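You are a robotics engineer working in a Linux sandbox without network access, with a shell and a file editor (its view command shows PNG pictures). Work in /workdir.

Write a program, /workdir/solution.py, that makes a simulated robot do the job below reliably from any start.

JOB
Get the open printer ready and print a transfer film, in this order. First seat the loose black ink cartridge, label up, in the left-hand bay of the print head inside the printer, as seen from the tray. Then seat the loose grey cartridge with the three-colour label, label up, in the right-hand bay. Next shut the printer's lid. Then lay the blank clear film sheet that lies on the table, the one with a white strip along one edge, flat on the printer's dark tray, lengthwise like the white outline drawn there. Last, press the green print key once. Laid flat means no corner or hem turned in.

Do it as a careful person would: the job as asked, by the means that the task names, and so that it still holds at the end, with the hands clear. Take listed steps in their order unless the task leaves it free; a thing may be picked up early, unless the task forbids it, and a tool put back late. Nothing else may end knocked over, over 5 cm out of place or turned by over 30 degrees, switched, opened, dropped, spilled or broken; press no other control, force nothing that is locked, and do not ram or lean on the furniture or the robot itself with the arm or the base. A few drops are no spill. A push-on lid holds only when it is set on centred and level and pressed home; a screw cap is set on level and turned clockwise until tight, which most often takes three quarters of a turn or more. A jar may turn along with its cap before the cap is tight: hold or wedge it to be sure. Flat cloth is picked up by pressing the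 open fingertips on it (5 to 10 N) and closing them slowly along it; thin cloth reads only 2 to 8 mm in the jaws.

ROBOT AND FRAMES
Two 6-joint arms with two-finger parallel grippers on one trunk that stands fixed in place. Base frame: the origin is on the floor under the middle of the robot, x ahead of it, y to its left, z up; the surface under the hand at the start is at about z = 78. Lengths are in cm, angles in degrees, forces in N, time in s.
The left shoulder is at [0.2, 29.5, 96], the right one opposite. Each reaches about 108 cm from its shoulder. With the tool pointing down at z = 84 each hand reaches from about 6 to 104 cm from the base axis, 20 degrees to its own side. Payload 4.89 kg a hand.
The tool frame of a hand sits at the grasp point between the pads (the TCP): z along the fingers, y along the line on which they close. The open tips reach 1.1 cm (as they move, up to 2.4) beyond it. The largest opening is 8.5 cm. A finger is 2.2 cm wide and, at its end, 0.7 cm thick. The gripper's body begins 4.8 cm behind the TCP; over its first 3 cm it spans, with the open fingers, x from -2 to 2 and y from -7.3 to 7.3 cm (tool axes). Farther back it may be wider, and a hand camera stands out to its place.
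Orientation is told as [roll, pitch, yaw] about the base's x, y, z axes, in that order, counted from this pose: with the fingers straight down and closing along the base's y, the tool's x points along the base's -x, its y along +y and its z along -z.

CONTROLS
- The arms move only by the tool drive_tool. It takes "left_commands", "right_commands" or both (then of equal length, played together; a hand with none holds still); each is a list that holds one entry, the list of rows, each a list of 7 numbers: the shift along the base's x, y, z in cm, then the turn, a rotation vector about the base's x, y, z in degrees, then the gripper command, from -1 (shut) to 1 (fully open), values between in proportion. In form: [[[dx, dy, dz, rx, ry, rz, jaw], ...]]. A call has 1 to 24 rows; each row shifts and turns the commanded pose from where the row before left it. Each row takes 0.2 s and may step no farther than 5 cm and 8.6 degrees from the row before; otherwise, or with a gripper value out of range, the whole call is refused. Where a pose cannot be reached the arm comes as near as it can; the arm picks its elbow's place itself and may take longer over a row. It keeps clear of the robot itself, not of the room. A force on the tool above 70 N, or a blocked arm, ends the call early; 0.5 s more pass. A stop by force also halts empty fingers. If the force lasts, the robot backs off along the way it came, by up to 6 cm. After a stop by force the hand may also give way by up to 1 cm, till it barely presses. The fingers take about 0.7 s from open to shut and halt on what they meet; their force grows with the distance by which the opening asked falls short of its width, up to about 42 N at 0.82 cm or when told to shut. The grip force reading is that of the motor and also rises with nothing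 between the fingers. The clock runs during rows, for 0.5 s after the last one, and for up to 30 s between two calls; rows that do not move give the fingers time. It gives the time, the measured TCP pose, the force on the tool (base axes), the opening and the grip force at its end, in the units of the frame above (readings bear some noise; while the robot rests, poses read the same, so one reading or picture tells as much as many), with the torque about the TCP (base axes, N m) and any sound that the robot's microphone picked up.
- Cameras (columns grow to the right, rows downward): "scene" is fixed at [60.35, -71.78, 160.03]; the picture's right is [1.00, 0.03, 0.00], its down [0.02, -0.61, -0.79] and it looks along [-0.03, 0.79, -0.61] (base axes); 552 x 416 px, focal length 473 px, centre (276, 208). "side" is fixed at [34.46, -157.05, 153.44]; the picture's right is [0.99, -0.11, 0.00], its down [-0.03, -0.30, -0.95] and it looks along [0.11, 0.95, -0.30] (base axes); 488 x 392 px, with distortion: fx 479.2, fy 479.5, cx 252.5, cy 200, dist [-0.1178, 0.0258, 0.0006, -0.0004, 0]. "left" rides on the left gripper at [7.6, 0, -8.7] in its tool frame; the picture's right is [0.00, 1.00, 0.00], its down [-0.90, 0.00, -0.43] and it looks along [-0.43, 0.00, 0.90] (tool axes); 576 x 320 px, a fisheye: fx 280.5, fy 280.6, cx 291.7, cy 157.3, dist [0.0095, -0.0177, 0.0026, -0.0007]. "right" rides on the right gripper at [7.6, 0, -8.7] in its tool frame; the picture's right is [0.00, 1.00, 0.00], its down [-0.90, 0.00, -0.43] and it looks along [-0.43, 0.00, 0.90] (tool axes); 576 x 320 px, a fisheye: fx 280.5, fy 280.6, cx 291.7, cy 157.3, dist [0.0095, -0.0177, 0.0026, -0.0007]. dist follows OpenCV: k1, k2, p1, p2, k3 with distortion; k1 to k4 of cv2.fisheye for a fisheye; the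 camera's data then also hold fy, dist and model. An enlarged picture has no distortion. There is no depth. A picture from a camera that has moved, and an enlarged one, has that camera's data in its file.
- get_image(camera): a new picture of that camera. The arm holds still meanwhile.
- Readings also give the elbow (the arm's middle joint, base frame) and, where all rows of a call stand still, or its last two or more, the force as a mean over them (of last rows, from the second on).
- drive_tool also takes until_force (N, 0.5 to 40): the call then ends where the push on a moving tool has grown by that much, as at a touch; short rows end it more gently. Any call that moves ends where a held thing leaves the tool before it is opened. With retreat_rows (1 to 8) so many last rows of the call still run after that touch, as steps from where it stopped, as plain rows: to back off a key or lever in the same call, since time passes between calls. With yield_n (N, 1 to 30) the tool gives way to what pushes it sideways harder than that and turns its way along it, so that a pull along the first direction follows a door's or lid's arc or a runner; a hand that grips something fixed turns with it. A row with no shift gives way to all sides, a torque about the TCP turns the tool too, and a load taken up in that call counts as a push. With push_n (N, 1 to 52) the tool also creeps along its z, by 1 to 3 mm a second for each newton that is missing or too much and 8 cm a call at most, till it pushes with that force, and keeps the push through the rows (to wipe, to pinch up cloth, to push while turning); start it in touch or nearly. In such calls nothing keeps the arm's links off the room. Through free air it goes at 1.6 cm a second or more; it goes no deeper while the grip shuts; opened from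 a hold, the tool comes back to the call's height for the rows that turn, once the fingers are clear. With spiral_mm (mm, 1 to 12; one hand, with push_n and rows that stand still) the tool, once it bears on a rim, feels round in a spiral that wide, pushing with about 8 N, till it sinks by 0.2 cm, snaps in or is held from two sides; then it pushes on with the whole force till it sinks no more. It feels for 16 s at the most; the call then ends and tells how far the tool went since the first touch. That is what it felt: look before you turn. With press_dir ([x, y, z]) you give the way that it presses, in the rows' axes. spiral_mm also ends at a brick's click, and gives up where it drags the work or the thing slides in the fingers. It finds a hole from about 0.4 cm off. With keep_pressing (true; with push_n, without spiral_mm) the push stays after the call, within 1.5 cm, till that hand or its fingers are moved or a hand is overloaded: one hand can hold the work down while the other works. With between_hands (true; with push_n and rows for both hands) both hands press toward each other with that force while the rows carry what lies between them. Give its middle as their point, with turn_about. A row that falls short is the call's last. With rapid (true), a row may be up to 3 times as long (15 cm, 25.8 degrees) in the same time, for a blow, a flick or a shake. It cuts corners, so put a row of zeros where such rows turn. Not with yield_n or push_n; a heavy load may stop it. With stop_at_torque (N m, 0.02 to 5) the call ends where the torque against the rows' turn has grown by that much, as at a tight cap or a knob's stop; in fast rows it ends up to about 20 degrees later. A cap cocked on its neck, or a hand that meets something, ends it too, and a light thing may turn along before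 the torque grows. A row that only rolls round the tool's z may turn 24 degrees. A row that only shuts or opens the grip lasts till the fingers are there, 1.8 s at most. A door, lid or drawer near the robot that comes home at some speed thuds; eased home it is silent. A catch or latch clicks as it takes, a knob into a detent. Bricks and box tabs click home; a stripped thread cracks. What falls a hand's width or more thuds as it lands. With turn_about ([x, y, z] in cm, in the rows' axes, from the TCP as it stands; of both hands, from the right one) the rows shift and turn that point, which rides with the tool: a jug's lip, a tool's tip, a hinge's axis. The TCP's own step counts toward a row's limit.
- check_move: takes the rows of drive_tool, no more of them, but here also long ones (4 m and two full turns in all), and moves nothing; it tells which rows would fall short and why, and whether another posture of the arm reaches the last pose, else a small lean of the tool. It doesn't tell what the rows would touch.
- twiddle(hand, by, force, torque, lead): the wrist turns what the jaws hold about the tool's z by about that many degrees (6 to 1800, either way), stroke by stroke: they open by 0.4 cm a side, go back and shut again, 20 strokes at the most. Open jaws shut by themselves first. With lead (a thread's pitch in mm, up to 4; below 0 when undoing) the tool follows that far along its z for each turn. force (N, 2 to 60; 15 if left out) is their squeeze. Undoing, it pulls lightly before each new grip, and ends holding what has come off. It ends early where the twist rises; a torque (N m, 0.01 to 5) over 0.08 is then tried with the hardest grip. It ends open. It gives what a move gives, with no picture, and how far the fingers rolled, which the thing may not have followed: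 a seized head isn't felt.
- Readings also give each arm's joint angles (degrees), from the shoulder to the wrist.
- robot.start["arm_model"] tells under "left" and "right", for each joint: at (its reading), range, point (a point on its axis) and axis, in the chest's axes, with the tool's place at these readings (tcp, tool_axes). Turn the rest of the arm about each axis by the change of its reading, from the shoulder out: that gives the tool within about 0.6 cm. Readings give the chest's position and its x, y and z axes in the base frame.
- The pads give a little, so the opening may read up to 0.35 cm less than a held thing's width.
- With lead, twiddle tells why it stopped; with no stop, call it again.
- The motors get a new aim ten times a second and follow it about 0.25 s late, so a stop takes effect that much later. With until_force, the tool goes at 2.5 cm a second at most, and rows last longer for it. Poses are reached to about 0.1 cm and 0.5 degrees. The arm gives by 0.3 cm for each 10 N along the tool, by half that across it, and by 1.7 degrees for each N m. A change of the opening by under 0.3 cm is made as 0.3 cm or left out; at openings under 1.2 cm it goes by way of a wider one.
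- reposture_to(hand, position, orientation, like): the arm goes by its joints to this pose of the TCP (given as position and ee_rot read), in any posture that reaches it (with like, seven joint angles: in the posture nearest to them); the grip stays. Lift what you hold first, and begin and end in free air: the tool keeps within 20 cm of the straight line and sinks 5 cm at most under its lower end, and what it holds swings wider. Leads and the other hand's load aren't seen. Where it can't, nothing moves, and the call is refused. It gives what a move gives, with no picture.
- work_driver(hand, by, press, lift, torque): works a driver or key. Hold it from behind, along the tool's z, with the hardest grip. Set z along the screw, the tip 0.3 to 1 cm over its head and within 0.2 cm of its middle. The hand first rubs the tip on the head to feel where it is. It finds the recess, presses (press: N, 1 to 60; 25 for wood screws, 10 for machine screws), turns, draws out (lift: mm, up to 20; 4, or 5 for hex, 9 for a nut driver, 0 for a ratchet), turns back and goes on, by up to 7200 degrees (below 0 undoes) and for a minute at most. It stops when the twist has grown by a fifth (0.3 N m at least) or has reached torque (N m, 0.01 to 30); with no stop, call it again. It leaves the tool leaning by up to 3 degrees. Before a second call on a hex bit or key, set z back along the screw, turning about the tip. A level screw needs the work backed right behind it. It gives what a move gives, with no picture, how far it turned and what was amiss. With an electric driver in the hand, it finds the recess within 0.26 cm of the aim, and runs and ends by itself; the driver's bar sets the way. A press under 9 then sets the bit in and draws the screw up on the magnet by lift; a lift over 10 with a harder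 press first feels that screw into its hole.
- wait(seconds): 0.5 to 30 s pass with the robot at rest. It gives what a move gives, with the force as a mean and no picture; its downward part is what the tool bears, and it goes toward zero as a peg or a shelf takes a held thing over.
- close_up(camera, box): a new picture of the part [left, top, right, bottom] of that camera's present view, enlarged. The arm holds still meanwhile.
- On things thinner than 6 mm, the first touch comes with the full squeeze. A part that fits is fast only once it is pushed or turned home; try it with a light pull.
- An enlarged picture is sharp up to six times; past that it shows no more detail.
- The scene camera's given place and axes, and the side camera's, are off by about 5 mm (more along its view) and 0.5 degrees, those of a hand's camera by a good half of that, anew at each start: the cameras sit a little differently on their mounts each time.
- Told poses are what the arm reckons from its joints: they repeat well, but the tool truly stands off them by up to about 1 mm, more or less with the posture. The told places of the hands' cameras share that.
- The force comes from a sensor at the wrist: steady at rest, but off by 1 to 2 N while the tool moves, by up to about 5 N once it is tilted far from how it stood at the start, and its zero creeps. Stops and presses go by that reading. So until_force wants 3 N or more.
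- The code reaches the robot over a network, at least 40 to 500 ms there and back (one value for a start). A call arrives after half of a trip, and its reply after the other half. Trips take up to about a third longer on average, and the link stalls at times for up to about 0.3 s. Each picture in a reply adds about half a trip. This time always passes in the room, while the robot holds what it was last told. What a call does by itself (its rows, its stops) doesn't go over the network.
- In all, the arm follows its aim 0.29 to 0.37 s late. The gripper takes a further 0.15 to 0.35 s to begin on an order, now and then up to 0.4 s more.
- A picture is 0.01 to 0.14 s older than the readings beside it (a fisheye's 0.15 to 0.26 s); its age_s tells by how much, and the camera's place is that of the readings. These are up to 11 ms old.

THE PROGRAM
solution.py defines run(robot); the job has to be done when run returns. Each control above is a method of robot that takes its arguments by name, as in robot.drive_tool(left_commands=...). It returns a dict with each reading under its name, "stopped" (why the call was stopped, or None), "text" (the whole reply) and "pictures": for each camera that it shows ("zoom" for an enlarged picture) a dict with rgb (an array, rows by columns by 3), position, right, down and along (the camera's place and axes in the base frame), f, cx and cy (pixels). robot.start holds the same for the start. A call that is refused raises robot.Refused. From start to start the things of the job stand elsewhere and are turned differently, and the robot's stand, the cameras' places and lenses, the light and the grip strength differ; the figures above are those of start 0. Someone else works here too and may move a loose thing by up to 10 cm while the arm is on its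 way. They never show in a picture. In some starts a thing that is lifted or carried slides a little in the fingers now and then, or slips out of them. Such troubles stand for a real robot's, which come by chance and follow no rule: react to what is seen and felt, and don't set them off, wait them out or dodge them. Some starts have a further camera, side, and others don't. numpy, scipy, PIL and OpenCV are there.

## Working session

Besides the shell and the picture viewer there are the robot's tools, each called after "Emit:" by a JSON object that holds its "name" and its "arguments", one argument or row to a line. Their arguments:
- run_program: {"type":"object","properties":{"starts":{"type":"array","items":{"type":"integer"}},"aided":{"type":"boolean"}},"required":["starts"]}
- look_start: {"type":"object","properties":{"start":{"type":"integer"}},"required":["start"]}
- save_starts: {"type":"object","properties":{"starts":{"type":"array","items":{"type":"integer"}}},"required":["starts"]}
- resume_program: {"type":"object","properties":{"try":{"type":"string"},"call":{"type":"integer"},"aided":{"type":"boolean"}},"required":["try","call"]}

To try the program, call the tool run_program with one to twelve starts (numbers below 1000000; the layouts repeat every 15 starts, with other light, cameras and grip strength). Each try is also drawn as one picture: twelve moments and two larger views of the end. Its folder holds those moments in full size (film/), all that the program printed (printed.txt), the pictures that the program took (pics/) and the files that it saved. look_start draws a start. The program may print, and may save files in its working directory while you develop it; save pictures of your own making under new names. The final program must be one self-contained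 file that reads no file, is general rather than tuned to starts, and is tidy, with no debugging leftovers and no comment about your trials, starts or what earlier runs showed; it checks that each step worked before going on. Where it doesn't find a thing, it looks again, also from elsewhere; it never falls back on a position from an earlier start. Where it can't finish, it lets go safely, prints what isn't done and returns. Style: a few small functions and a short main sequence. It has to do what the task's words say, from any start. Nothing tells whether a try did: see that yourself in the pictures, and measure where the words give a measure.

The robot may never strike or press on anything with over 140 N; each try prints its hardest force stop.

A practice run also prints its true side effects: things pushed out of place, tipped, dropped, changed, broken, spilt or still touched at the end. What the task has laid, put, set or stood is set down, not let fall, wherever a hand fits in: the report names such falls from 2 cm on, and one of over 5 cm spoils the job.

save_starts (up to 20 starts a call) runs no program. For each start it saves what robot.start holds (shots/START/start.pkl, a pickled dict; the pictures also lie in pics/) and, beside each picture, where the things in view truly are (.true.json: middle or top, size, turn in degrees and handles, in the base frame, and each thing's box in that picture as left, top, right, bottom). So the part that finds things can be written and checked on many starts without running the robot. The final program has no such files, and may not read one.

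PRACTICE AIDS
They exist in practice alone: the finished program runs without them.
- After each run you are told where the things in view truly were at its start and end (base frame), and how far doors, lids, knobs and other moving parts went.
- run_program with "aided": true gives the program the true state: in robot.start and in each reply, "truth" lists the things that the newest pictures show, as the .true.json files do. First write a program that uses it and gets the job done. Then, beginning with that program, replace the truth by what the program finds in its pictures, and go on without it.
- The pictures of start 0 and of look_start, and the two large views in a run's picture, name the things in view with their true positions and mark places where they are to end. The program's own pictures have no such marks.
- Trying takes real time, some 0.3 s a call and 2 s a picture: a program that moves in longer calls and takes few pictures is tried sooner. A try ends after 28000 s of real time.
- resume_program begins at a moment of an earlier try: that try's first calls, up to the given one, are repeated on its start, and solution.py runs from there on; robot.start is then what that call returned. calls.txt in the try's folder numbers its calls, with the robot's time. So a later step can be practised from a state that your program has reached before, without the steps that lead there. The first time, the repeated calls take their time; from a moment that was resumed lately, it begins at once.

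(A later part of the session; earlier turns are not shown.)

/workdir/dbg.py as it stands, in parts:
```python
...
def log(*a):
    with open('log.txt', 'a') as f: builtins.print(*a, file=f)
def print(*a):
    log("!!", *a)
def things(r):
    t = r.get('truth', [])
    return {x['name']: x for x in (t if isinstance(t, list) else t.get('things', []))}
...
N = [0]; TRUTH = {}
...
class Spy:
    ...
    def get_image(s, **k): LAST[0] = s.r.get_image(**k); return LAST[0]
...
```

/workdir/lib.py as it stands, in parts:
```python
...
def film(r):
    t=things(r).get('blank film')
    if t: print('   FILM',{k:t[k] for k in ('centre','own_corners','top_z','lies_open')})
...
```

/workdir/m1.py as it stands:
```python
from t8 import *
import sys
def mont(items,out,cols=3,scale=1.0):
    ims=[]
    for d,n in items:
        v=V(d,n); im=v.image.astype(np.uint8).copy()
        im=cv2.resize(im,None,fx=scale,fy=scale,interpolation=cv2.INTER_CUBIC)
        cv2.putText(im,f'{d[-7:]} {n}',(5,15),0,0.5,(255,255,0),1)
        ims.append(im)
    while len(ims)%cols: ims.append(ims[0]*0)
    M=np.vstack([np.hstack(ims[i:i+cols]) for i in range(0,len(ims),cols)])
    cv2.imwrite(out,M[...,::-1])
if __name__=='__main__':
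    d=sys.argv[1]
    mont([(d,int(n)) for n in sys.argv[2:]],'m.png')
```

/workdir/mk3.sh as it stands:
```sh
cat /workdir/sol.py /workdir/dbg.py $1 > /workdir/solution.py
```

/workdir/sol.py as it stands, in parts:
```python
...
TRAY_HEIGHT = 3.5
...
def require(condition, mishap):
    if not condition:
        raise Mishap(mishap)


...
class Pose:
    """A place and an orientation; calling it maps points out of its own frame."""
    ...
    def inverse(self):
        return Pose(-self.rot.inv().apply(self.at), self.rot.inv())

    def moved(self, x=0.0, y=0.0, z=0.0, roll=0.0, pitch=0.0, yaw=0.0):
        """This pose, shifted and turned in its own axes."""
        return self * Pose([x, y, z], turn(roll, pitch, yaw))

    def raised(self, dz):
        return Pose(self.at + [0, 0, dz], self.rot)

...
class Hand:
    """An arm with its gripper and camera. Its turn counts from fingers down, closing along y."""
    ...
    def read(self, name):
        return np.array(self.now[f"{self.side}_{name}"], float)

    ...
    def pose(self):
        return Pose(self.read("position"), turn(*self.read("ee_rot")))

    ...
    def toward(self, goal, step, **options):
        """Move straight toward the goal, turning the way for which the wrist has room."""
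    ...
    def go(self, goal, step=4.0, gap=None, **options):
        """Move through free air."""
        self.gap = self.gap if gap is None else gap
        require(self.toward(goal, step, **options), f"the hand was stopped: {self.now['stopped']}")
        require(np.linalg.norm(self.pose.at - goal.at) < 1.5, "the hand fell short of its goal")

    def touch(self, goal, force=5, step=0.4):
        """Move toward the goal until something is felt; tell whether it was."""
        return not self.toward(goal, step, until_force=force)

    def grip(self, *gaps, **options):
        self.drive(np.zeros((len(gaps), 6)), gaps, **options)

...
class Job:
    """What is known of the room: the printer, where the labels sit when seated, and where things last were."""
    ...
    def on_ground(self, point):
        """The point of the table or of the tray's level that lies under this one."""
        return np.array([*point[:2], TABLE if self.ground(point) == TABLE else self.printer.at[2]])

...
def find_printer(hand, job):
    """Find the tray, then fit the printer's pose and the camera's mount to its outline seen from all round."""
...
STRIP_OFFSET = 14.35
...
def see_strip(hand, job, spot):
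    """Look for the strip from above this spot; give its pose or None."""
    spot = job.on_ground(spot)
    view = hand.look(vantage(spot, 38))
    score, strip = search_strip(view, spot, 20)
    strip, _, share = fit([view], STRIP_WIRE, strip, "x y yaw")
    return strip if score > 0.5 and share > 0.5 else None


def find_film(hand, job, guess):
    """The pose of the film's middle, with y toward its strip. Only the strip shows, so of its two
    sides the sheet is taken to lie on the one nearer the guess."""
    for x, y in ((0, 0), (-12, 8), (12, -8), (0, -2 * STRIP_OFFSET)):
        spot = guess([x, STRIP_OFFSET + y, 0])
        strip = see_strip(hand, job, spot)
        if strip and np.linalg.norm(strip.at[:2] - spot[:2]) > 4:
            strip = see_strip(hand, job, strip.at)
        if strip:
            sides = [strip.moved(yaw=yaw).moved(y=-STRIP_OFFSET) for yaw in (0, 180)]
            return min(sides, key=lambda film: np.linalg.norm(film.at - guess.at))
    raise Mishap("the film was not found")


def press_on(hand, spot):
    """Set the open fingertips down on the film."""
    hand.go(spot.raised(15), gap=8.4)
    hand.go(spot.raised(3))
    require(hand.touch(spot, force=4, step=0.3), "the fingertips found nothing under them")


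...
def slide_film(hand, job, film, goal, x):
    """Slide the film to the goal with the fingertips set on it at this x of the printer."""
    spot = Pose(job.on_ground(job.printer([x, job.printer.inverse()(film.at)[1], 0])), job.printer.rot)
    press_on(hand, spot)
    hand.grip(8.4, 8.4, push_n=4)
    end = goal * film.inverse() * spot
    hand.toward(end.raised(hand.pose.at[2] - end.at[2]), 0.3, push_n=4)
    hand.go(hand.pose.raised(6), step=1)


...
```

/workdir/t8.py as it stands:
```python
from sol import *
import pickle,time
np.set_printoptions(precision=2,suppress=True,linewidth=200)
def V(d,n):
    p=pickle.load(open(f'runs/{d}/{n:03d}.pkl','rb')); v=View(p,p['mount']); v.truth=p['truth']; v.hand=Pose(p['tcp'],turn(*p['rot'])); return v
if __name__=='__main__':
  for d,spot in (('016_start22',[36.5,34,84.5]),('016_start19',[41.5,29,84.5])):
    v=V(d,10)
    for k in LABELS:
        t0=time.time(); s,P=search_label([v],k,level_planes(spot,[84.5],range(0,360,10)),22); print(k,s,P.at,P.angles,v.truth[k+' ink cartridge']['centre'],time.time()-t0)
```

View /workdir/runs/022_start35/film.png

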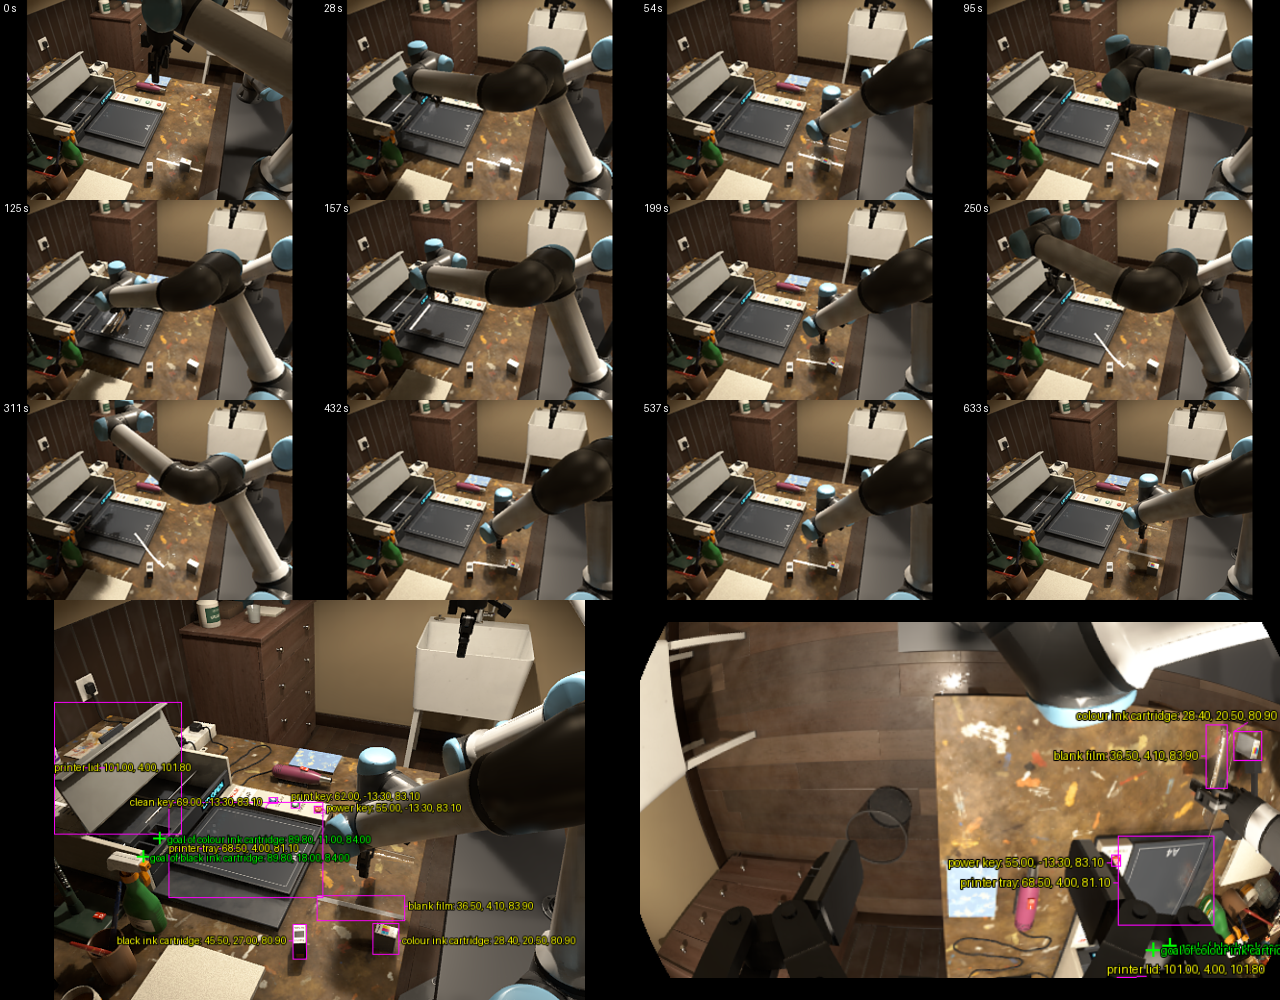

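```bash
cd /workdir && python3 m1.py runs/022_start35 19 22 23 24 33 34
```

```text
Traceback (most recent call last):
  File "/workdir/m1.py", line 15, in <module>
    mont([(d,int(n)) for n in sys.argv[2:]],'m.png')
    ~~~~^^^^^^^^^^^^^^^^^^^^^^^^^^^^^^^^^^^^^^^^^^^^
  File "/workdir/m1.py", line 6, in mont
    v=V(d,n); im=v.image.astype(np.uint8).copy()
  File "/workdir/t8.py", line 5, in V
    p=pickle.load(open(f'runs/{d}/{n:03d}.pkl','rb')); v=View(p,p['mount']); v.truth=p['truth']; v.hand=Pose(p['tcp'],turn(*p['rot'])); return v
                  ~~~~^^^^^^^^^^^^^^^^^^^^^^^^^^^^^^
FileNotFoundError: [Errno 2] No such file or directory: 'runs/runs/022_start35/019.pkl'
```

View /workdir/m.png

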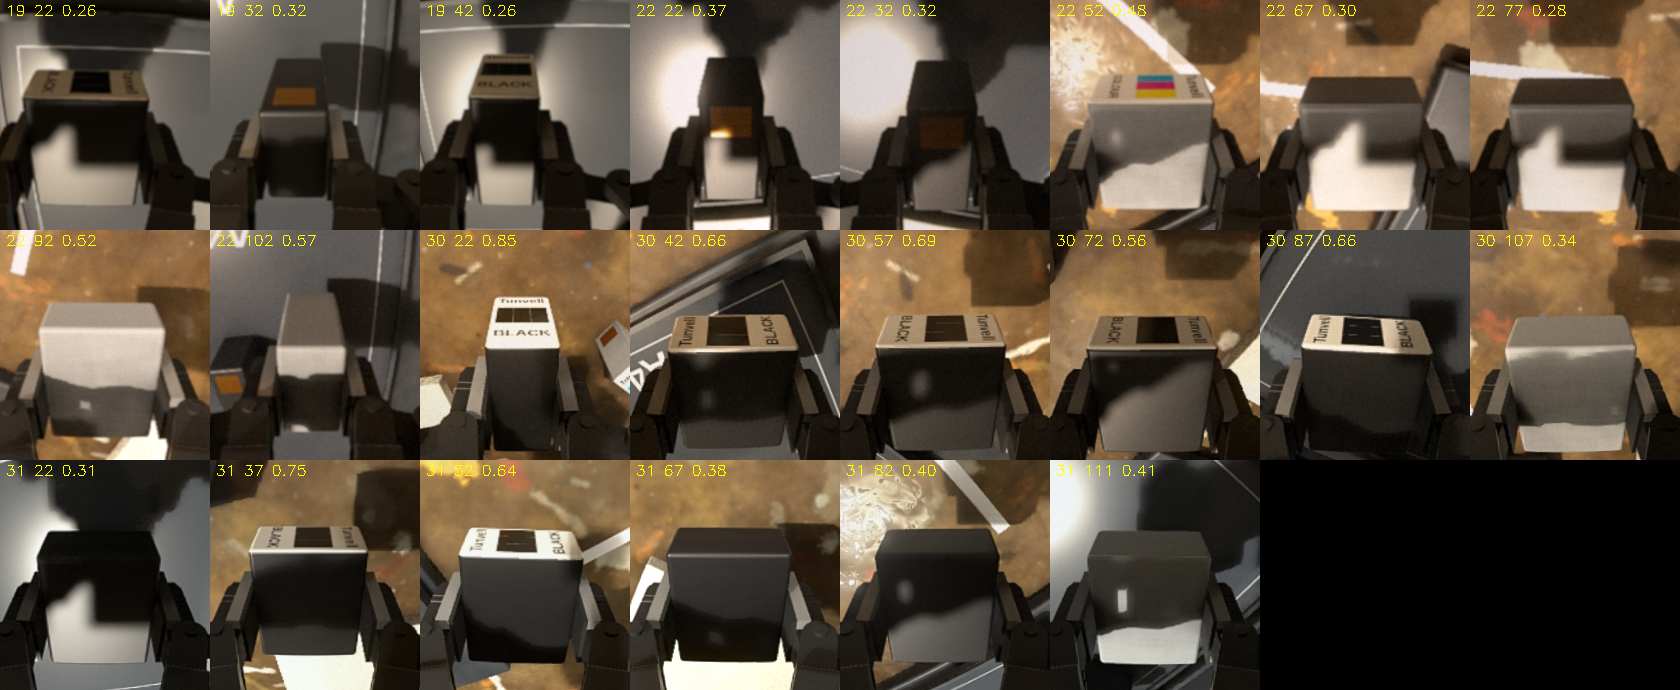

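```bash
cd /workdir && python3 m1.py 022_start35 19 22 23 24 33 34; ls runs/022_start35/film runs/022_start35 | grep -v pkl; cat runs/022_start35/printed.txt | head; tail -5 runs/022_start35/calls.txt | cut -c1-200
```

```text
runs/022_start35:
calls.txt
film
film.png
log.txt
pics
printed.txt
solution.py

runs/022_start35/film:
00_0s.png
01_28s.png
02_54s.png
03_95s.png
04_125s.png
05_157s.png
06_199s.png
07_250s.png
08_311s.png
09_432s.png
10_537s.png
11_633s.png
318 622.1 s drive_tool
319 623.6 s drive_tool
320 625.1 s drive_tool
321 630.3 s drive_tool
322 633.1 s drive_tool
```

View /workdir/m.png

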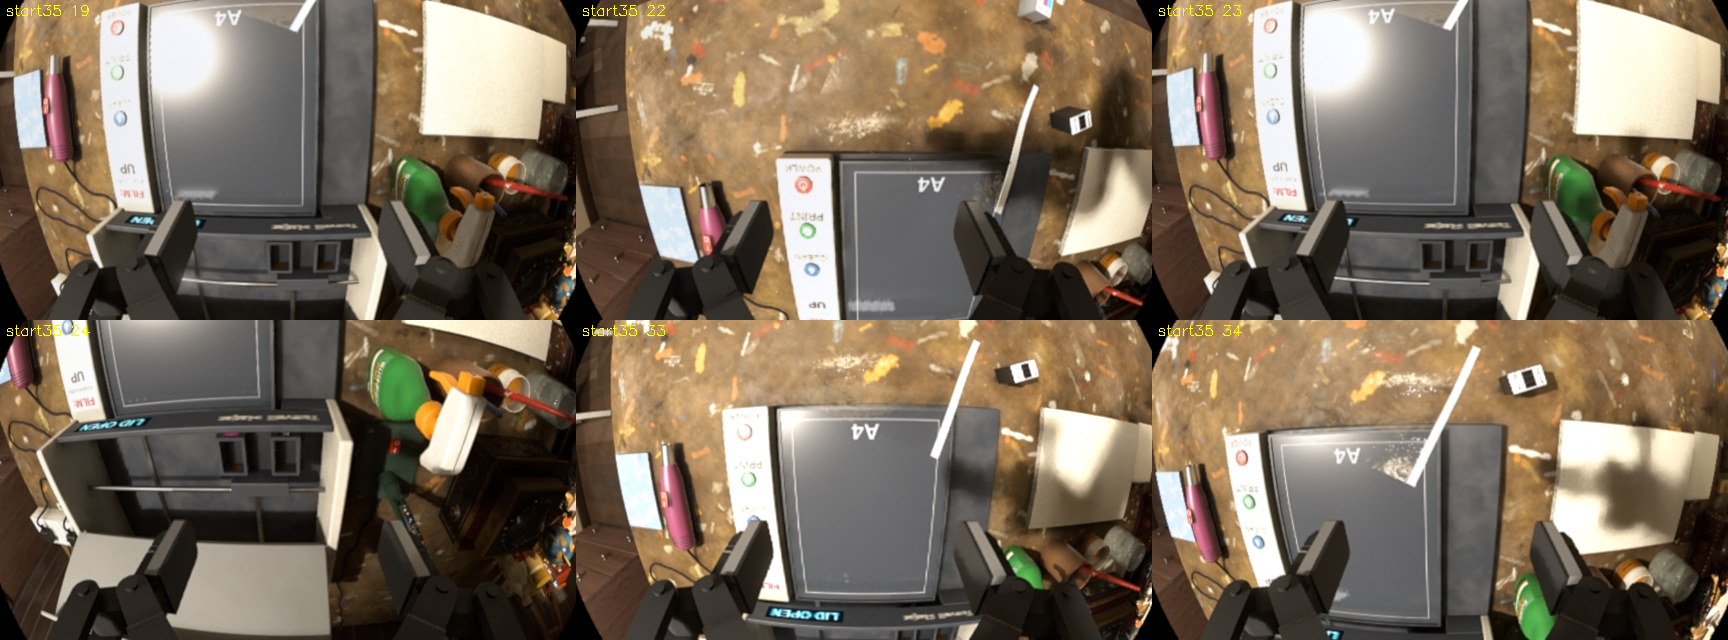

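```bash
cd /workdir && python3 -c "
import cv2,numpy as np,glob
ims=[]
for d in ('022_start35','022_start37','022_start34'):
    f=sorted(glob.glob(f'runs/{d}/film/*.png'))[-1]; im=cv2.imread(f); print(im.shape); ims.append(im)
h=min(i.shape[0] for i in ims)
cv2.imwrite('m.png',np.hstack([cv2.resize(i[h//4:h],None,fx=1.3,fy=1.3) for i in ims]))
"; python3 - <<'E'
import pickle,glob
p=pickle.load(open('/workdir/runs/022_start35/019.pkl','rb'))
print(p['truth']['blank film'])
E
```

```text
(400, 640, 3)
(400, 640, 3)
(400, 640, 3)
{'name': 'blank film', 'centre': [44.5, 4.1, 79.3], 'corners': [[58.5, 13.4, 85.5], [41.1, 21.9, 78.0], [29.2, -5.3, 78.0], [48.2, -13.7, 79.4]], 'top_z': 85.5, 'own_corners': [[48.2, -13.7, 79.4], [29.2, -5.3, 78.0], [41.1, 21.9, 78.0], [58.5, 13.4, 85.5]], 'lies_open': 0.98}
```

View /workdir/m.png

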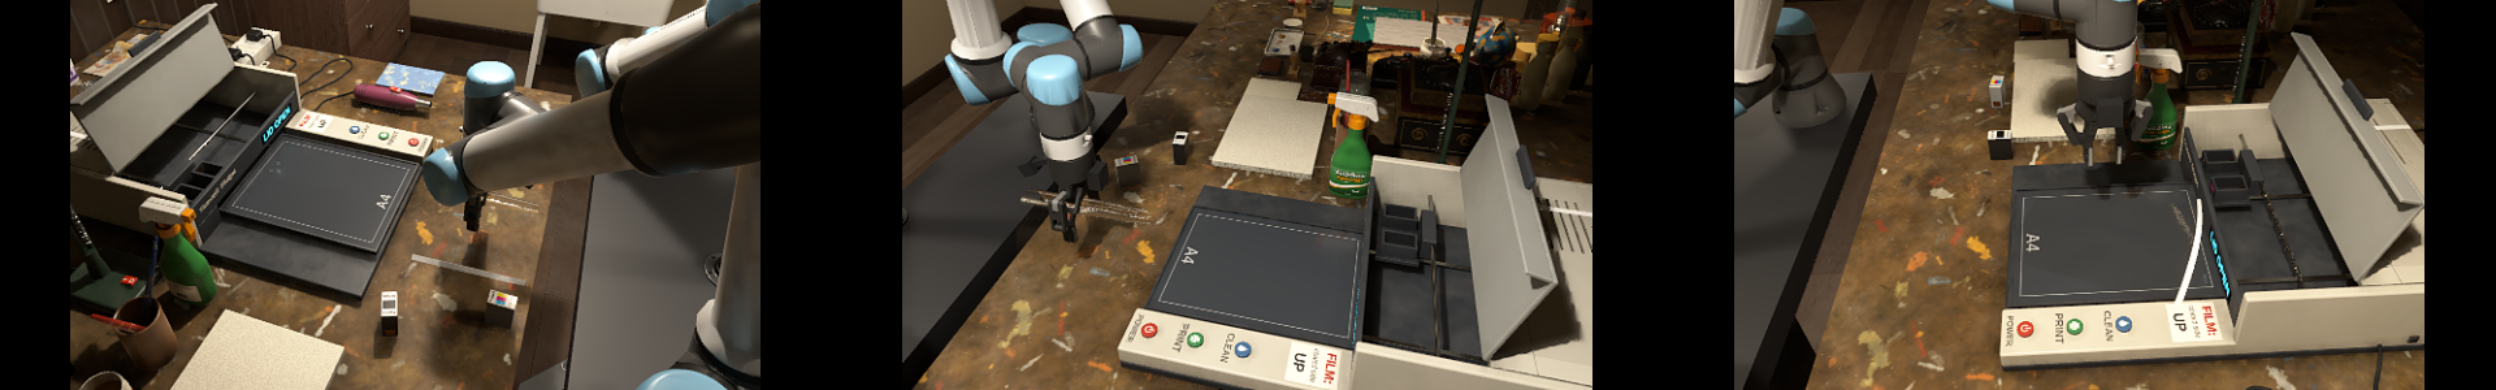

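```bash
cd /workdir && grep "RESULT" runs/022_start37/log.txt | cut -c1-150; grep -h "^  strip" runs/019*/log.txt runs/021*/log.txt runs/022_start3[47]/log.txt | awk '{print $2}' | sort | uniq -c | tr '\n' ';'
python3 - <<'E'
import re
s=open('sol.py').read()
s=s.replace('''    return strip if score > 0.5 and share > 0.5 else None
''','''    return strip if score > 0.65 and share > 0.5 and job.printer.inverse()(strip.at)[0] < 16.5 else None
''')
s=s.replace('''    for x, y in ((0, 0), (-12, 8), (12, -8), (0, -2 * STRIP_OFFSET)):
        spot = guess([x, STRIP_OFFSET + y, 0])
        strip = see_strip(hand, job, spot)
''','''    expected = guess([0, STRIP_OFFSET, 0])
    spots = [job.printer([x, y, 0]) for x in (-36, -21, -6, 9) for y in (-12, 12)]
    for spot in [expected, *sorted(spots, key=lambda spot: np.linalg.norm(spot - expected))]:
        strip = see_strip(hand, job, spot)
''')
s=s.replace('''    hand.go(spot.raised(3))
    require(hand.touch(spot, force=4''','''    hand.go(spot.raised(3), step=0.5, until_force=10)
    require(hand.touch(spot, force=4''')
s=s.replace('''    spot = Pose(job.on_ground(job.printer([x, job.printer.inverse()(film.at)[1], 0])), job.printer.rot)
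''','''    y = np.clip(job.printer.inverse()(film.at)[1], -5, 5)
    spot = Pose(job.on_ground(job.printer([x, y, 0])), job.printer.rot)
''')
open('sol.py','w').write(s)
E
cat > d4.py <<'E'

def probe(hand, tag):
    r = hand.robot.get_image(camera='left'); t = things(r).get('blank film', {})
    cv2.imwrite('p%02d_%s.png' % (N[0], tag), r['pictures']['left']['rgb'][..., ::-1]); N[0] += 1
    log('PROBE', tag, hand.pose.at, hand.read('width'), t.get('centre'), t.get('top_z'), t.get('lies_open'), t.get('own_corners'))
def carry_probe(hand, film, goal):
    press_on(hand, film)
    hand.grip(8.4, 8.4, push_n=5)
    hand.grip(*np.linspace(8.4, 3.5, 10), push_n=5)
    probe(hand, 'pinched')
    hand.go(hand.pose.raised(18), step=1.2)
    hand.go(goal.raised(17), step=1.4)
    probe(hand, 'above')
    for height in (14, 11, 8, 5, 2.7):
        hand.go(goal.raised(height), step=1)
    probe(hand, 'down')
    hand.grip(*np.linspace(3.5, 8.4, 10), 8.4, 8.4)
    probe(hand, 'open')
    hand.go(goal.raised(8), step=0.6)
    probe(hand, 'up8')
    hand.go(goal.raised(14), step=0.6)
    probe(hand, 'up14')
    hand.go(goal.raised(24), step=2)
    probe(hand, 'up24')
def run(robot):
    robot = Spy(robot)
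    Hand(robot, "right").toward(Pose([25, -45, 122]), 4)
    hand, job = Hand(robot, "left"), Job()
    find_printer(hand, job)
    goal, table = job.printer.moved(yaw=-90), job.printer.moved(-32, 0, -TRAY_HEIGHT)
    try:
        carry_probe(hand, find_film(hand, job, table), goal)
        carry_probe(hand, find_film(hand, job, goal), table)
        carry_probe(hand, find_film(hand, job, table), goal)
    except Mishap as m: log('RESULT', m)
E
./mk3.sh d4.py
```

```text
RESULT 0.52 True [[48.7, -6.6, 81.5], [48.5, 14.4, 81.5], [78.2, 14.6, 81.5], [78.4, -6.4, 81.5]] 1.0
RESULT 0.39 True [[48.8, -6.6, 81.5], [48.8, 14.4, 81.5], [78.5, 14.4, 81.5], [78.4, -6.6, 81.5]] 1.0
RESULT 0.84 True [[48.6, -6.7, 81.5], [48.6, 14.3, 81.5], [78.3, 14.4, 81.5], [78.3, -6.6, 81.5]] 1.0
RESULT 0.22 True [[48.6, -6.4, 81.5], [48.7, 14.6, 81.5], [78.4, 14.4, 81.5], [78.3, -6.6, 81.5]] 1.0
      1 0.62;      1 0.79;      1 0.87;      1 0.89;      1 0.92;      1 0.94;      5 0.95;      3 0.96;      2 0.97;      6 0.98;     24 0.99;     23 1.00;
```

Emit:
{"name": "run_program", "arguments": {
  "starts": [35,37,38],
  "aided": true
}}

```text
start 35: the program ran to its end; ended at 196 s after 101 calls; force stops 0; side effects: none; picture: runs/023_start35/film.png
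truly, at the start (base frame, cm): black ink cartridge middle [45.5, 27.0, 80.9], turned 20.0 degrees; black cartridge bay top [89.8, 18.0, 84.0], turned -90.0 degrees; colour ink cartridge middle [31.8, 19.5, 80.9], turned -94.0 degrees; colour cartridge bay top [89.8, 11.0, 84.0], turned -90.0 degrees; printer lid middle [101.0, 4.0, 101.8], turned to 105.0 degrees (shut 0.0, open 105.0); blank film middle [35.0, 4.0, 78.0], its own corners [[45.5, -10.9, 78.0], [24.5, -10.8, 78.0], [24.5, 18.9, 78.0], [45.5, 18.8, 78.0]], 100% lying open; printer tray top [68.5, 4.0, 81.5], turned -90.0 degrees; print key middle [62.0, -13.3, 83.1], slid to -0.0 (shut 0.0, open 0.2)
truly, at the end (base frame, cm): black ink cartridge middle [45.5, 27.0, 80.9], turned 20.0 degrees; black cartridge bay top [89.8, 18.0, 84.0], turned -90.0 degrees; colour ink cartridge middle [31.7, 19.5, 80.9], turned -94.0 degrees; colour cartridge bay top [89.8, 11.0, 84.0], turned -90.0 degrees; printer lid middle [101.0, 4.0, 101.8], turned to 105.0 degrees (shut 0.0, open 105.0); blank film middle [67.7, 3.7, 81.5], its own corners [[53.1, -7.2, 81.5], [52.6, 13.8, 81.5], [82.3, 14.5, 81.5], [82.8, -6.5, 81.5]], 100% lying open; printer tray top [68.7, 4.0, 81.5], turned -90.0 degrees; print key middle [62.0, -13.3, 83.1], slid to -0.0 (shut 0.0, open 0.2); printer tray middle [68.7, 4.0, 81.1], slid to 0.23 (shut 0.0, open 34.8); clean key middle [69.0, -13.3, 83.1], slid to -0.0 (shut 0.0, open 0.2); plant spray bottle trigger middle [76.4, 32.0, 96.0], turned to -0.0 degrees (shut 0.0, open 20.0); power key middle [55.0, -13.3, 83.1], slid to -0.0 (shut 0.0, open 0.2); print head middle [91.8, 14.5, 84.7], slid to 0.0 (shut 0.0, open 21.0); plant spray bottle middle [79.5, 32.0, 89.2], turned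 0.0 degrees; dryer switch middle [65.5, -30.5, 83.6], turned to -11.0 degrees (shut -11.0, open 11.0); round brush middle [79.3, 40.8, 88.9], turned -17.0 degrees
truly, parts that move: printer lid turns from 0 (shut) to 105 (open) degrees: 105 at the start, 105 to 105 on the way, 105 at the end; print key slides from 0 (shut) to 2 (open) mm: -0 at the start, -0 to -0 on the way, -0 at the end; printer tray slides from 0 (shut) to 348 (open) mm: 0 at the start, 0 to 2.3 on the way, 2.3 at the end; plant spray bottle trigger turns from 0 (shut) to 20 (open) degrees: -0 at the start, -0 to -0 on the way, -0 at the end; clean key slides from 0 (shut) to 2 (open) mm: -0 at the start, -0 to -0 on the way, -0 at the end; power key slides from 0 (shut) to 2 (open) mm: -0 at the start, -0 to -0 on the way, -0 at the end; print head slides from 0 (shut) to 210 (open) mm: 0 at the start, 0 to 0 on the way, 0 at the end; dryer switch turns from -11 (shut) to 11 (open) degrees: -11 at the start, -11 to -11 on the way, -11 at the end

start 37: the program ran to its end; ended at 186 s after 101 calls; force stops 0; side effects: none; picture: runs/023_start37/film.png
truly, at the start (base frame, cm): black ink cartridge middle [38.4, 34.8, 80.9], turned 7.0 degrees; black cartridge bay top [84.8, 18.0, 84.0], turned -90.0 degrees; colour ink cartridge middle [30.4, 24.2, 80.9], turned -58.0 degrees; colour cartridge bay top [84.8, 11.0, 84.0], turned -90.0 degrees; printer lid middle [96.0, 4.0, 101.8], turned to 105.0 degrees (shut 0.0, open 105.0); blank film middle [30.0, 4.0, 78.0], its own corners [[40.5, -10.9, 78.0], [19.5, -10.9, 78.0], [19.5, 18.8, 78.0], [40.5, 18.8, 78.0]], 100% lying open; printer tray top [63.5, 4.0, 81.5], turned -90.0 degrees; print key middle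 [57.0, -13.3, 83.1], slid to -0.0 (shut 0.0, open 0.2); power key middle [50.0, -13.3, 83.1], slid to -0.0 (shut 0.0, open 0.2)
truly, at the end (base frame, cm): black ink cartridge middle [38.4, 34.8, 80.9], turned 7.0 degrees; black cartridge bay top [84.8, 18.0, 84.0], turned -90.0 degrees; colour ink cartridge middle [30.4, 24.2, 80.9], turned -58.0 degrees; colour cartridge bay top [84.8, 11.0, 84.0], turned -90.0 degrees; printer lid middle [96.0, 4.0, 101.8], turned to 105.0 degrees (shut 0.0, open 105.0); blank film middle [63.6, 4.2, 81.5], its own corners [[48.8, -6.4, 81.5], [48.7, 14.6, 81.5], [78.4, 14.8, 81.5], [78.5, -6.2, 81.5]], 100% lying open; printer tray top [63.5, 4.0, 81.5], turned -90.0 degrees; print key middle [57.0, -13.3, 83.1], slid to -0.0 (shut 0.0, open 0.2); printer tray middle [63.5, 4.0, 81.1], slid to 0.03 (shut 0.0, open 34.8); clean key middle [64.0, -13.3, 83.1], slid to -0.0 (shut 0.0, open 0.2); plant spray bottle trigger middle [71.4, 32.0, 96.0], turned to -0.0 degrees (shut 0.0, open 20.0); power key middle [50.0, -13.3, 83.1], slid to -0.0 (shut 0.0, open 0.2); print head middle [86.8, 14.5, 84.7], slid to 0.0 (shut 0.0, open 21.0); plant spray bottle middle [74.5, 32.0, 89.2], turned 0.0 degrees; dryer switch middle [60.5, -30.5, 83.6], turned to -11.0 degrees (shut -11.0, open 11.0); round brush middle [74.3, 40.8, 88.9], turned -17.0 degrees
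truly, parts that move: printer lid turns from 0 (shut) to 105 (open) degrees: 105 at the start, 105 to 105 on the way, 105 at the end; print key slides from 0 (shut) to 2 (open) mm: -0 at the start, -0 to -0 on the way, -0 at the end; power key slides from 0 (shut) to 2 (open) mm: -0 at the start, -0 to -0 on the way, -0 at the end; plant spray bottle trigger turns from 0 (shut) to 20 (open) degrees: -0 at the start, -0 to -0 on the way, -0 at the end; printer tray slides from 0 (shut) to 348 (open) mm: 0 at the start, 0 to 0.3 on the way, 0.3 at the end; clean key slides from 0 (shut) to 2 (open) mm: -0 at the start, -0 to -0 on the way, -0 at the end; print head slides from 0 (shut) to 210 (open) mm: 0 at the start, 0 to 0 on the way, 0 at the end; dryer switch turns from -11 (shut) to 11 (open) degrees: -11 at the start, -11 to -11 on the way, -11 at the end

start 38: the program ran to its end; ended at 185 s after 101 calls; force stops 0; side effects: none; picture: runs/023_start38/film.png
truly, at the start (base frame, cm): black ink cartridge middle [41.5, 28.3, 80.9], turned -84.0 degrees; black cartridge bay top [84.8, 13.0, 84.0], turned -90.0 degrees; colour ink cartridge middle [34.5, 36.3, 80.9], turned -95.0 degrees; colour cartridge bay top [84.8, 6.0, 84.0], turned -90.0 degrees; printer lid middle [96.0, -1.0, 101.8], turned to 105.0 degrees (shut 0.0, open 105.0); blank film middle [30.0, -1.0, 78.0], its own corners [[40.5, -15.9, 78.0], [19.5, -15.9, 78.0], [19.5, 13.8, 78.0], [40.5, 13.8, 78.0]], 100% lying open; printer tray top [63.5, -1.0, 81.5], turned -90.0 degrees; print key middle [57.0, -18.3, 83.1], slid to -0.0 (shut 0.0, open 0.2); power key middle [50.0, -18.3, 83.1], slid to -0.0 (shut 0.0, open 0.2)
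truly, at the end (base frame, cm): black ink cartridge middle [41.5, 28.3, 80.9], turned -84.0 degrees; black cartridge bay top [84.8, 13.0, 84.0], turned -90.0 degrees; colour ink cartridge middle [34.5, 36.3, 80.9], turned -95.0 degrees; colour cartridge bay top [84.8, 6.0, 84.0], turned -90.0 degrees; printer lid middle [96.0, -1.0, 101.8], turned to 105.0 degrees (shut 0.0, open 105.0); blank film middle [62.6, -1.3, 81.5], its own corners [[48.1, -12.2, 81.5], [47.4, 8.7, 81.5], [77.1, 9.7, 81.5], [77.8, -11.3, 81.5]], 100% lying open; printer tray top [63.5, -1.0, 81.5], turned -90.0 degrees; print key middle [57.0, -18.3, 83.1], slid to -0.0 (shut 0.0, open 0.2); printer tray middle [63.5, -1.0, 81.1], slid to 0.0 (shut 0.0, open 34.8); clean key middle [64.0, -18.3, 83.1], slid to -0.0 (shut 0.0, open 0.2); plant spray bottle trigger middle [71.4, 27.0, 96.0], turned to -0.0 degrees (shut 0.0, open 20.0); power key middle [50.0, -18.3, 83.1], slid to -0.0 (shut 0.0, open 0.2); print head middle [86.8, 9.5, 84.7], slid to 0.0 (shut 0.0, open 21.0); plant spray bottle middle [74.5, 27.0, 89.2], turned 0.0 degrees; dryer switch middle [60.5, -35.5, 83.6], turned to -11.0 degrees (shut -11.0, open 11.0); round brush middle [74.3, 35.8, 88.9], turned -17.0 degrees
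truly, parts that move: printer lid turns from 0 (shut) to 105 (open) degrees: 105 at the start, 105 to 105 on the way, 105 at the end; print key slides from 0 (shut) to 2 (open) mm: -0 at the start, -0 to -0 on the way, -0 at the end; power key slides from 0 (shut) to 2 (open) mm: -0 at the start, -0 to -0 on the way, -0 at the end; plant spray bottle trigger turns from 0 (shut) to 20 (open) degrees: -0 at the start, -0 to -0 on the way, -0 at the end; printer tray slides from 0 (shut) to 348 (open) mm: 0 at the start, 0 to 0.1 on the way, 0 at the end; clean key slides from 0 (shut) to 2 (open) mm: -0 at the start, -0 to -0 on the way, -0 at the end; print head slides from 0 (shut) to 210 (open) mm: 0 at the start, 0 to 0 on the way, 0 at the end; dryer switch turns from -11 (shut) to 11 (open) degrees: -11 at the start, -11 to -11 on the way, -11 at the end
```

```bash
cd /workdir && grep -h "PROBE\|RESULT" runs/023*/log.txt | cut -c1-200; python3 -c "
import cv2,numpy as np,glob
fs=sorted(glob.glob('runs/023_start35/p*.png'))
ims=[]
for f in fs:
    if any(k in f for k in ('down','open','up8','up14')):
        im=cv2.imread(f); cv2.putText(im,f.split('/')[-1],(5,20),0,0.7,(0,255,255),2); ims.append(cv2.resize(im,None,fx=0.75,fy=0.75))
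cv2.imwrite('m.png',np.vstack([np.hstack(ims[i:i+4]) for i in range(0,12,4)]))
"
```

```text
PROBE pinched [35.03  4.09 80.45] 3.41 [35.0, 3.7, 78.5] 81.4 0.85 [[45.5, -8.8, 78.0], [24.6, -8.7, 78.0], [24.4, 15.9, 78.0], [45.3, 16.3, 78.0]]
PROBE above [68.58  4.1  98.69] 3.35 [68.3, 4.0, 92.7] 99.5 0.25 [[64.8, -6.1, 85.0], [63.8, 14.7, 85.8], [71.7, 14.3, 86.0], [72.5, -6.6, 86.3]]
PROBE down [68.52  4.14 84.39] 3.35 [68.3, 4.0, 83.7] 89.0 0.59 [[60.0, -6.6, 81.5], [59.8, 14.4, 81.5], [76.6, 14.5, 81.5], [76.7, -6.5, 81.6]]
PROBE open [68.51  4.14 84.42] 8.45 [68.2, 4.0, 84.3] 89.2 0.76 [[57.3, -6.5, 81.5], [57.3, 14.5, 81.5], [78.9, 14.5, 81.5], [79.1, -6.5, 81.5]]
PROBE up8 [68.39  4.06 89.71] 8.45 [68.5, 3.9, 87.5] 93.1 0.61 [[59.8, -6.5, 81.5], [60.3, 14.4, 81.5], [77.1, 14.5, 81.5], [77.6, -6.5, 81.5]]
PROBE up14 [68.46  4.01 95.81] 8.45 [67.4, 3.5, 81.5] 81.6 1.0 [[52.6, -7.0, 81.5], [52.6, 14.0, 81.5], [82.3, 14.0, 81.5], [82.3, -7.0, 81.5]]
PROBE up24 [ 68.55   4.12 105.64] 8.45 [67.4, 3.5, 81.5] 81.6 1.0 [[52.6, -7.0, 81.5], [52.6, 14.0, 81.5], [82.3, 14.0, 81.5], [82.3, -7.0, 81.5]]
PROBE pinched [67.45  3.65 83.98] 3.41 [67.5, 3.4, 82.0] 84.9 0.88 [[55.0, -7.0, 81.5], [55.1, 13.8, 81.5], [79.8, 13.9, 81.6], [79.9, -7.1, 81.5]]
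PROBE above [36.59  4.12 95.11] 3.35 [36.6, 4.2, 89.3] 96.2 0.3 [[47.2, -0.6, 82.4], [26.4, -0.4, 82.6], [25.4, 7.9, 82.9], [46.1, 9.6, 81.7]]
PROBE down [36.44  4.08 81.01] 3.35 [36.9, 4.3, 80.3] 85.7 0.58 [[47.9, -3.6, 78.0], [26.9, -4.2, 78.0], [25.7, 12.0, 78.0], [46.7, 13.2, 78.1]]
PROBE open [36.47  4.09 80.93] 8.4 [36.9, 4.1, 80.6] 85.8 0.77 [[47.7, -7.0, 78.0], [26.7, -7.1, 78.0], [25.6, 14.2, 78.0], [46.5, 16.0, 78.0]]
PROBE up8 [36.46  4.07 86.28] 8.4 [37.3, 3.4, 78.4] 79.4 1.0 [[48.6, -10.8, 78.0], [27.6, -12.1, 78.0], [25.9, 17.5, 78.6], [46.8, 18.8, 78.0]]
PROBE up14 [36.45  4.1  92.13] 8.4 [37.3, 3.3, 78.0] 78.1 1.0 [[48.7, -10.8, 78.0], [27.7, -12.1, 78.0], [25.8, 17.5, 78.0], [46.8, 18.8, 78.0]]
PROBE up24 [ 36.45   4.11 102.31] 8.4 [37.3, 3.3, 78.0] 78.1 1.0 [[48.7, -10.8, 78.0], [27.7, -12.1, 78.0], [25.8, 17.5, 78.0], [46.8, 18.8, 78.0]]
PROBE pinched [37.21  3.39 80.45] 3.41 [37.2, 3.3, 78.5] 81.4 0.86 [[48.2, -8.7, 78.0], [27.3, -9.4, 78.0], [25.9, 14.9, 78.1], [46.9, 16.4, 78.0]]
PROBE above [68.49  4.13 98.61] 3.35 [68.7, 4.5, 92.7] 100.3 0.32 [[64.4, -4.5, 84.1], [63.9, 16.1, 87.4], [73.1, 15.1, 86.8], [75.2, -5.7, 85.9]]
PROBE down [68.48  4.02 84.46] 3.35 [69.2, 3.9, 83.0] 87.9 0.7 [[58.9, -6.2, 81.5], [59.9, 14.7, 81.5], [79.0, 14.7, 81.5], [79.8, -6.3, 81.6]]
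PROBE open [68.48  4.04 84.37] 8.4 [67.7, 3.7, 81.5] 81.6 1.0 [[53.1, -7.2, 81.5], [52.6, 13.8, 81.5], [82.3, 14.5, 81.5], [82.8, -6.5, 81.5]]
PROBE up8 [68.46  4.15 89.73] 8.4 [67.7, 3.7, 81.5] 81.6 1.0 [[53.1, -7.2, 81.5], [52.6, 13.8, 81.5], [82.3, 14.5, 81.5], [82.8, -6.5, 81.5]]
PROBE up14 [68.45  4.07 95.69] 8.4 [67.7, 3.7, 81.5] 81.6 1.0 [[53.1, -7.2, 81.5], [52.6, 13.8, 81.5], [82.3, 14.5, 81.5], [82.8, -6.5, 81.5]]
PROBE up24 [ 68.45   4.09 105.7 ] 8.4 [67.7, 3.7, 81.5] 81.6 1.0 [[53.1, -7.2, 81.5], [52.6, 13.8, 81.5], [82.3, 14.5, 81.5], [82.8, -6.5, 81.5]]
PROBE pinched [29.99  4.07 80.48] 3.4 [30.0, 4.2, 78.5] 81.4 0.84 [[40.3, -8.4, 78.0], [19.5, -8.0, 78.0], [19.6, 16.5, 78.0], [40.6, 16.5, 78.0]]
PROBE above [63.54  4.1  98.62] 3.37 [63.6, 4.1, 92.7] 99.7 0.32 [[58.9, -5.3, 84.9], [58.5, 15.4, 87.1], [67.7, 14.3, 85.8], [69.7, -6.5, 86.1]]
PROBE down [63.38  4.27 84.24] 3.37 [63.6, 3.9, 83.5] 88.9 0.62 [[54.3, -6.2, 81.5], [55.6, 14.8, 81.5], [71.5, 15.0, 81.5], [73.3, -6.0, 81.6]]
PROBE open [63.37  4.26 84.27] 8.4 [63.6, 3.9, 84.0] 89.8 0.78 [[51.7, -6.0, 81.5], [53.5, 14.9, 81.5], [73.6, 15.0, 81.5], [75.6, -5.9, 81.5]]
PROBE up8 [63.41  4.28 89.49] 8.4 [64.5, 3.9, 81.5] 81.6 1.0 [[49.9, -7.0, 81.5], [49.3, 14.0, 81.5], [79.0, 14.8, 81.5], [79.6, -6.2, 81.5]]
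PROBE up14 [63.39  4.19 95.43] 8.4 [64.5, 3.9, 81.5] 81.6 1.0 [[49.9, -7.0, 81.5], [49.3, 14.0, 81.5], [79.0, 14.8, 81.5], [79.6, -6.2, 81.5]]
PROBE up24 [ 63.41   4.18 105.56] 8.4 [64.5, 3.9, 81.5] 81.6 1.0 [[49.9, -7.0, 81.5], [49.3, 14.0, 81.5], [79.0, 14.8, 81.5], [79.6, -6.2, 81.5]]
PROBE pinched [64.4   4.12 83.99] 3.4 [64.5, 3.8, 82.0] 84.9 0.86 [[52.3, -6.8, 81.5], [51.8, 14.0, 81.5], [76.7, 14.6, 81.6], [77.1, -6.4, 81.5]]
PROBE above [31.5   4.16 94.86] 3.4 [31.4, 4.1, 89.0] 95.8 0.3 [[42.0, -0.7, 82.2], [21.2, -0.7, 82.4], [20.3, 8.0, 82.5], [41.1, 9.7, 81.6]]
PROBE down [31.45  4.12 80.75] 3.4 [31.6, 4.2, 80.1] 85.3 0.6 [[42.3, -4.2, 78.0], [21.3, -4.2, 78.0], [20.6, 12.2, 78.0], [41.6, 13.1, 78.1]]
PROBE open [31.45  4.12 80.71] 8.4 [31.6, 4.3, 80.6] 85.6 0.77 [[42.3, -6.5, 78.0], [21.3, -6.4, 78.0], [20.6, 14.9, 78.0], [41.6, 15.8, 78.0]]
PROBE up8 [31.44  4.2  86.06] 8.4 [31.6, 4.1, 84.3] 90.5 0.55 [[42.1, -4.1, 78.0], [21.1, -3.1, 78.0], [20.5, 10.9, 78.3], [41.3, 13.2, 78.0]]
PROBE up14 [31.43  4.2  92.01] 8.4 [31.3, 4.6, 78.0] 78.1 1.0 [[42.2, -9.9, 78.0], [21.3, -10.6, 78.0], [20.3, 19.1, 78.0], [41.3, 19.8, 78.0]]
PROBE up24 [ 31.43   4.15 102.06] 8.4 [31.3, 4.6, 78.0] 78.1 1.0 [[42.2, -9.9, 78.0], [21.3, -10.6, 78.0], [20.3, 19.1, 78.0], [41.3, 19.8, 78.0]]
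PROBE pinched [31.17  4.75 80.48] 3.43 [31.3, 4.5, 78.5] 81.4 0.87 [[42.0, -7.7, 78.1], [21.2, -8.1, 78.0], [20.4, 16.6, 78.1], [41.4, 17.3, 78.0]]
PROBE above [63.53  4.06 98.4 ] 3.4 [63.8, 4.3, 92.4] 100.1 0.33 [[59.4, -4.6, 83.6], [59.0, 15.9, 87.1], [68.4, 15.1, 86.8], [70.4, -5.7, 85.5]]
PROBE down [63.45  4.2  84.29] 3.4 [64.1, 4.0, 82.7] 86.9 0.75 [[53.4, -6.4, 81.5], [53.8, 14.6, 81.5], [74.8, 14.6, 81.5], [75.1, -6.4, 81.5]]
PROBE open [63.45  4.21 84.24] 8.43 [63.6, 4.2, 81.5] 81.6 1.0 [[48.8, -6.4, 81.5], [48.7, 14.6, 81.5], [78.4, 14.8, 81.5], [78.5, -6.2, 81.5]]
PROBE up8 [63.41  4.23 89.58] 8.43 [63.6, 4.2, 81.5] 81.6 1.0 [[48.8, -6.4, 81.5], [48.7, 14.6, 81.5], [78.4, 14.8, 81.5], [78.5, -6.2, 81.5]]
PROBE up14 [63.39  4.19 95.48] 8.43 [63.6, 4.2, 81.5] 81.6 1.0 [[48.8, -6.4, 81.5], [48.7, 14.6, 81.5], [78.4, 14.8, 81.5], [78.5, -6.2, 81.5]]
PROBE up24 [ 63.43   4.21 105.5 ] 8.43 [63.6, 4.2, 81.5] 81.6 1.0 [[48.8, -6.4, 81.5], [48.7, 14.6, 81.5], [78.4, 14.8, 81.5], [78.5, -6.2, 81.5]]
PROBE pinched [29.95 -1.02 80.41] 3.4 [30.0, -1.0, 78.5] 81.4 0.85 [[40.3, -13.5, 78.0], [19.5, -13.3, 78.0], [19.3, 11.1, 78.1], [40.3, 11.5, 78.0]]
PROBE above [63.52 -1.01 98.84] 3.37 [63.5, -0.9, 93.1] 99.9 0.32 [[59.5, -10.5, 85.2], [57.5, 10.1, 87.3], [67.6, 9.3, 86.1], [69.8, -11.4, 86.6]]
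PROBE down [63.35 -0.94 84.39] 3.37 [63.0, -0.9, 82.6] 87.2 0.78 [[51.3, -11.1, 81.5], [52.4, 9.9, 81.5], [72.9, 10.2, 81.5], [74.9, -10.7, 81.6]]
PROBE open [63.34 -0.94 84.44] 8.41 [62.3, -1.1, 81.5] 81.6 1.0 [[47.5, -11.6, 81.5], [47.4, 9.3, 81.6], [77.1, 9.5, 81.5], [77.2, -11.5, 81.5]]
PROBE up8 [63.46 -1.08 89.62] 8.41 [62.3, -1.1, 81.5] 81.6 1.0 [[47.5, -11.6, 81.5], [47.4, 9.3, 81.6], [77.1, 9.5, 81.5], [77.2, -11.5, 81.5]]
PROBE up14 [63.38 -0.95 95.64] 8.41 [62.3, -1.1, 81.5] 81.6 1.0 [[47.5, -11.6, 81.5], [47.4, 9.3, 81.6], [77.1, 9.5, 81.5], [77.2, -11.5, 81.5]]
PROBE up24 [ 63.37  -0.99 105.64] 8.41 [62.3, -1.1, 81.5] 81.6 1.0 [[47.5, -11.6, 81.5], [47.4, 9.3, 81.6], [77.1, 9.5, 81.5], [77.2, -11.5, 81.5]]
PROBE pinched [62.24 -1.04 83.91] 3.37 [62.4, -1.1, 82.0] 84.9 0.85 [[49.9, -11.4, 81.6], [50.1, 9.4, 81.5], [74.7, 9.5, 81.6], [74.8, -11.5, 81.5]]
PROBE above [31.35 -1.04 95.13] 3.28 [31.6, -1.1, 89.2] 96.1 0.29 [[42.6, -4.9, 83.0], [21.9, -7.2, 82.4], [20.9, 2.3, 81.9], [41.7, 4.2, 82.4]]
PROBE down [31.42 -1.05 80.89] 3.28 [31.5, -1.1, 80.2] 85.7 0.59 [[42.5, -9.0, 78.0], [21.6, -9.9, 78.0], [20.6, 7.0, 78.0], [41.6, 7.5, 78.1]]
PROBE open [31.41 -1.07 80.86] 8.44 [31.5, -1.3, 80.7] 85.7 0.77 [[42.5, -11.9, 78.0], [21.5, -12.5, 78.0], [20.6, 9.3, 78.0], [41.6, 9.9, 78.0]]
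PROBE up8 [31.35 -0.91 86.17] 8.44 [31.5, -1.0, 84.1] 89.6 0.59 [[42.3, -9.0, 78.0], [21.3, -9.9, 78.0], [20.6, 6.7, 78.1], [41.5, 7.9, 78.0]]
PROBE up14 [31.4  -1.12 92.19] 8.44 [31.9, -2.6, 78.0] 78.1 1.0 [[42.5, -17.3, 78.0], [21.5, -17.5, 78.0], [21.3, 12.2, 78.0], [42.3, 12.3, 78.0]]
PROBE up24 [ 31.33  -0.97 102.3 ] 8.44 [31.9, -2.6, 78.0] 78.1 1.0 [[42.5, -17.3, 78.0], [21.5, -17.5, 78.0], [21.3, 12.2, 78.0], [42.3, 12.3, 78.0]]
PROBE pinched [31.79 -2.63 80.4 ] 3.44 [31.7, -2.6, 78.5] 81.5 0.87 [[41.9, -15.3, 78.0], [21.1, -14.7, 78.0], [20.9, 9.4, 78.1], [41.9, 10.2, 78.0]]
PROBE above [63.32 -1.02 98.65] 3.4 [63.5, -0.7, 92.8] 100.2 0.32 [[58.9, -9.9, 84.6], [58.5, 10.7, 87.5], [67.7, 9.9, 86.5], [69.6, -10.9, 85.8]]
PROBE down [63.41 -1.01 84.37] 3.4 [64.2, -1.0, 83.0] 87.9 0.7 [[53.8, -11.2, 81.5], [55.0, 9.7, 81.5], [73.3, 10.3, 81.5], [75.5, -10.6, 81.5]]
PROBE open [63.4  -1.01 84.42] 8.48 [62.6, -1.3, 81.5] 81.6 1.0 [[48.1, -12.2, 81.5], [47.4, 8.7, 81.5], [77.1, 9.7, 81.5], [77.8, -11.3, 81.5]]
PROBE up8 [63.38 -1.02 89.68] 8.48 [62.6, -1.3, 81.5] 81.6 1.0 [[48.1, -12.2, 81.5], [47.4, 8.7, 81.5], [77.1, 9.7, 81.5], [77.8, -11.3, 81.5]]
PROBE up14 [63.4  -0.99 95.69] 8.48 [62.6, -1.3, 81.5] 81.6 1.0 [[48.1, -12.2, 81.5], [47.4, 8.7, 81.5], [77.1, 9.7, 81.5], [77.8, -11.3, 81.5]]
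PROBE up24 [ 63.39  -1.   105.68] 8.48 [62.6, -1.3, 81.5] 81.6 1.0 [[48.1, -12.2, 81.5], [47.4, 8.7, 81.5], [77.1, 9.7, 81.5], [77.8, -11.3, 81.5]]
```

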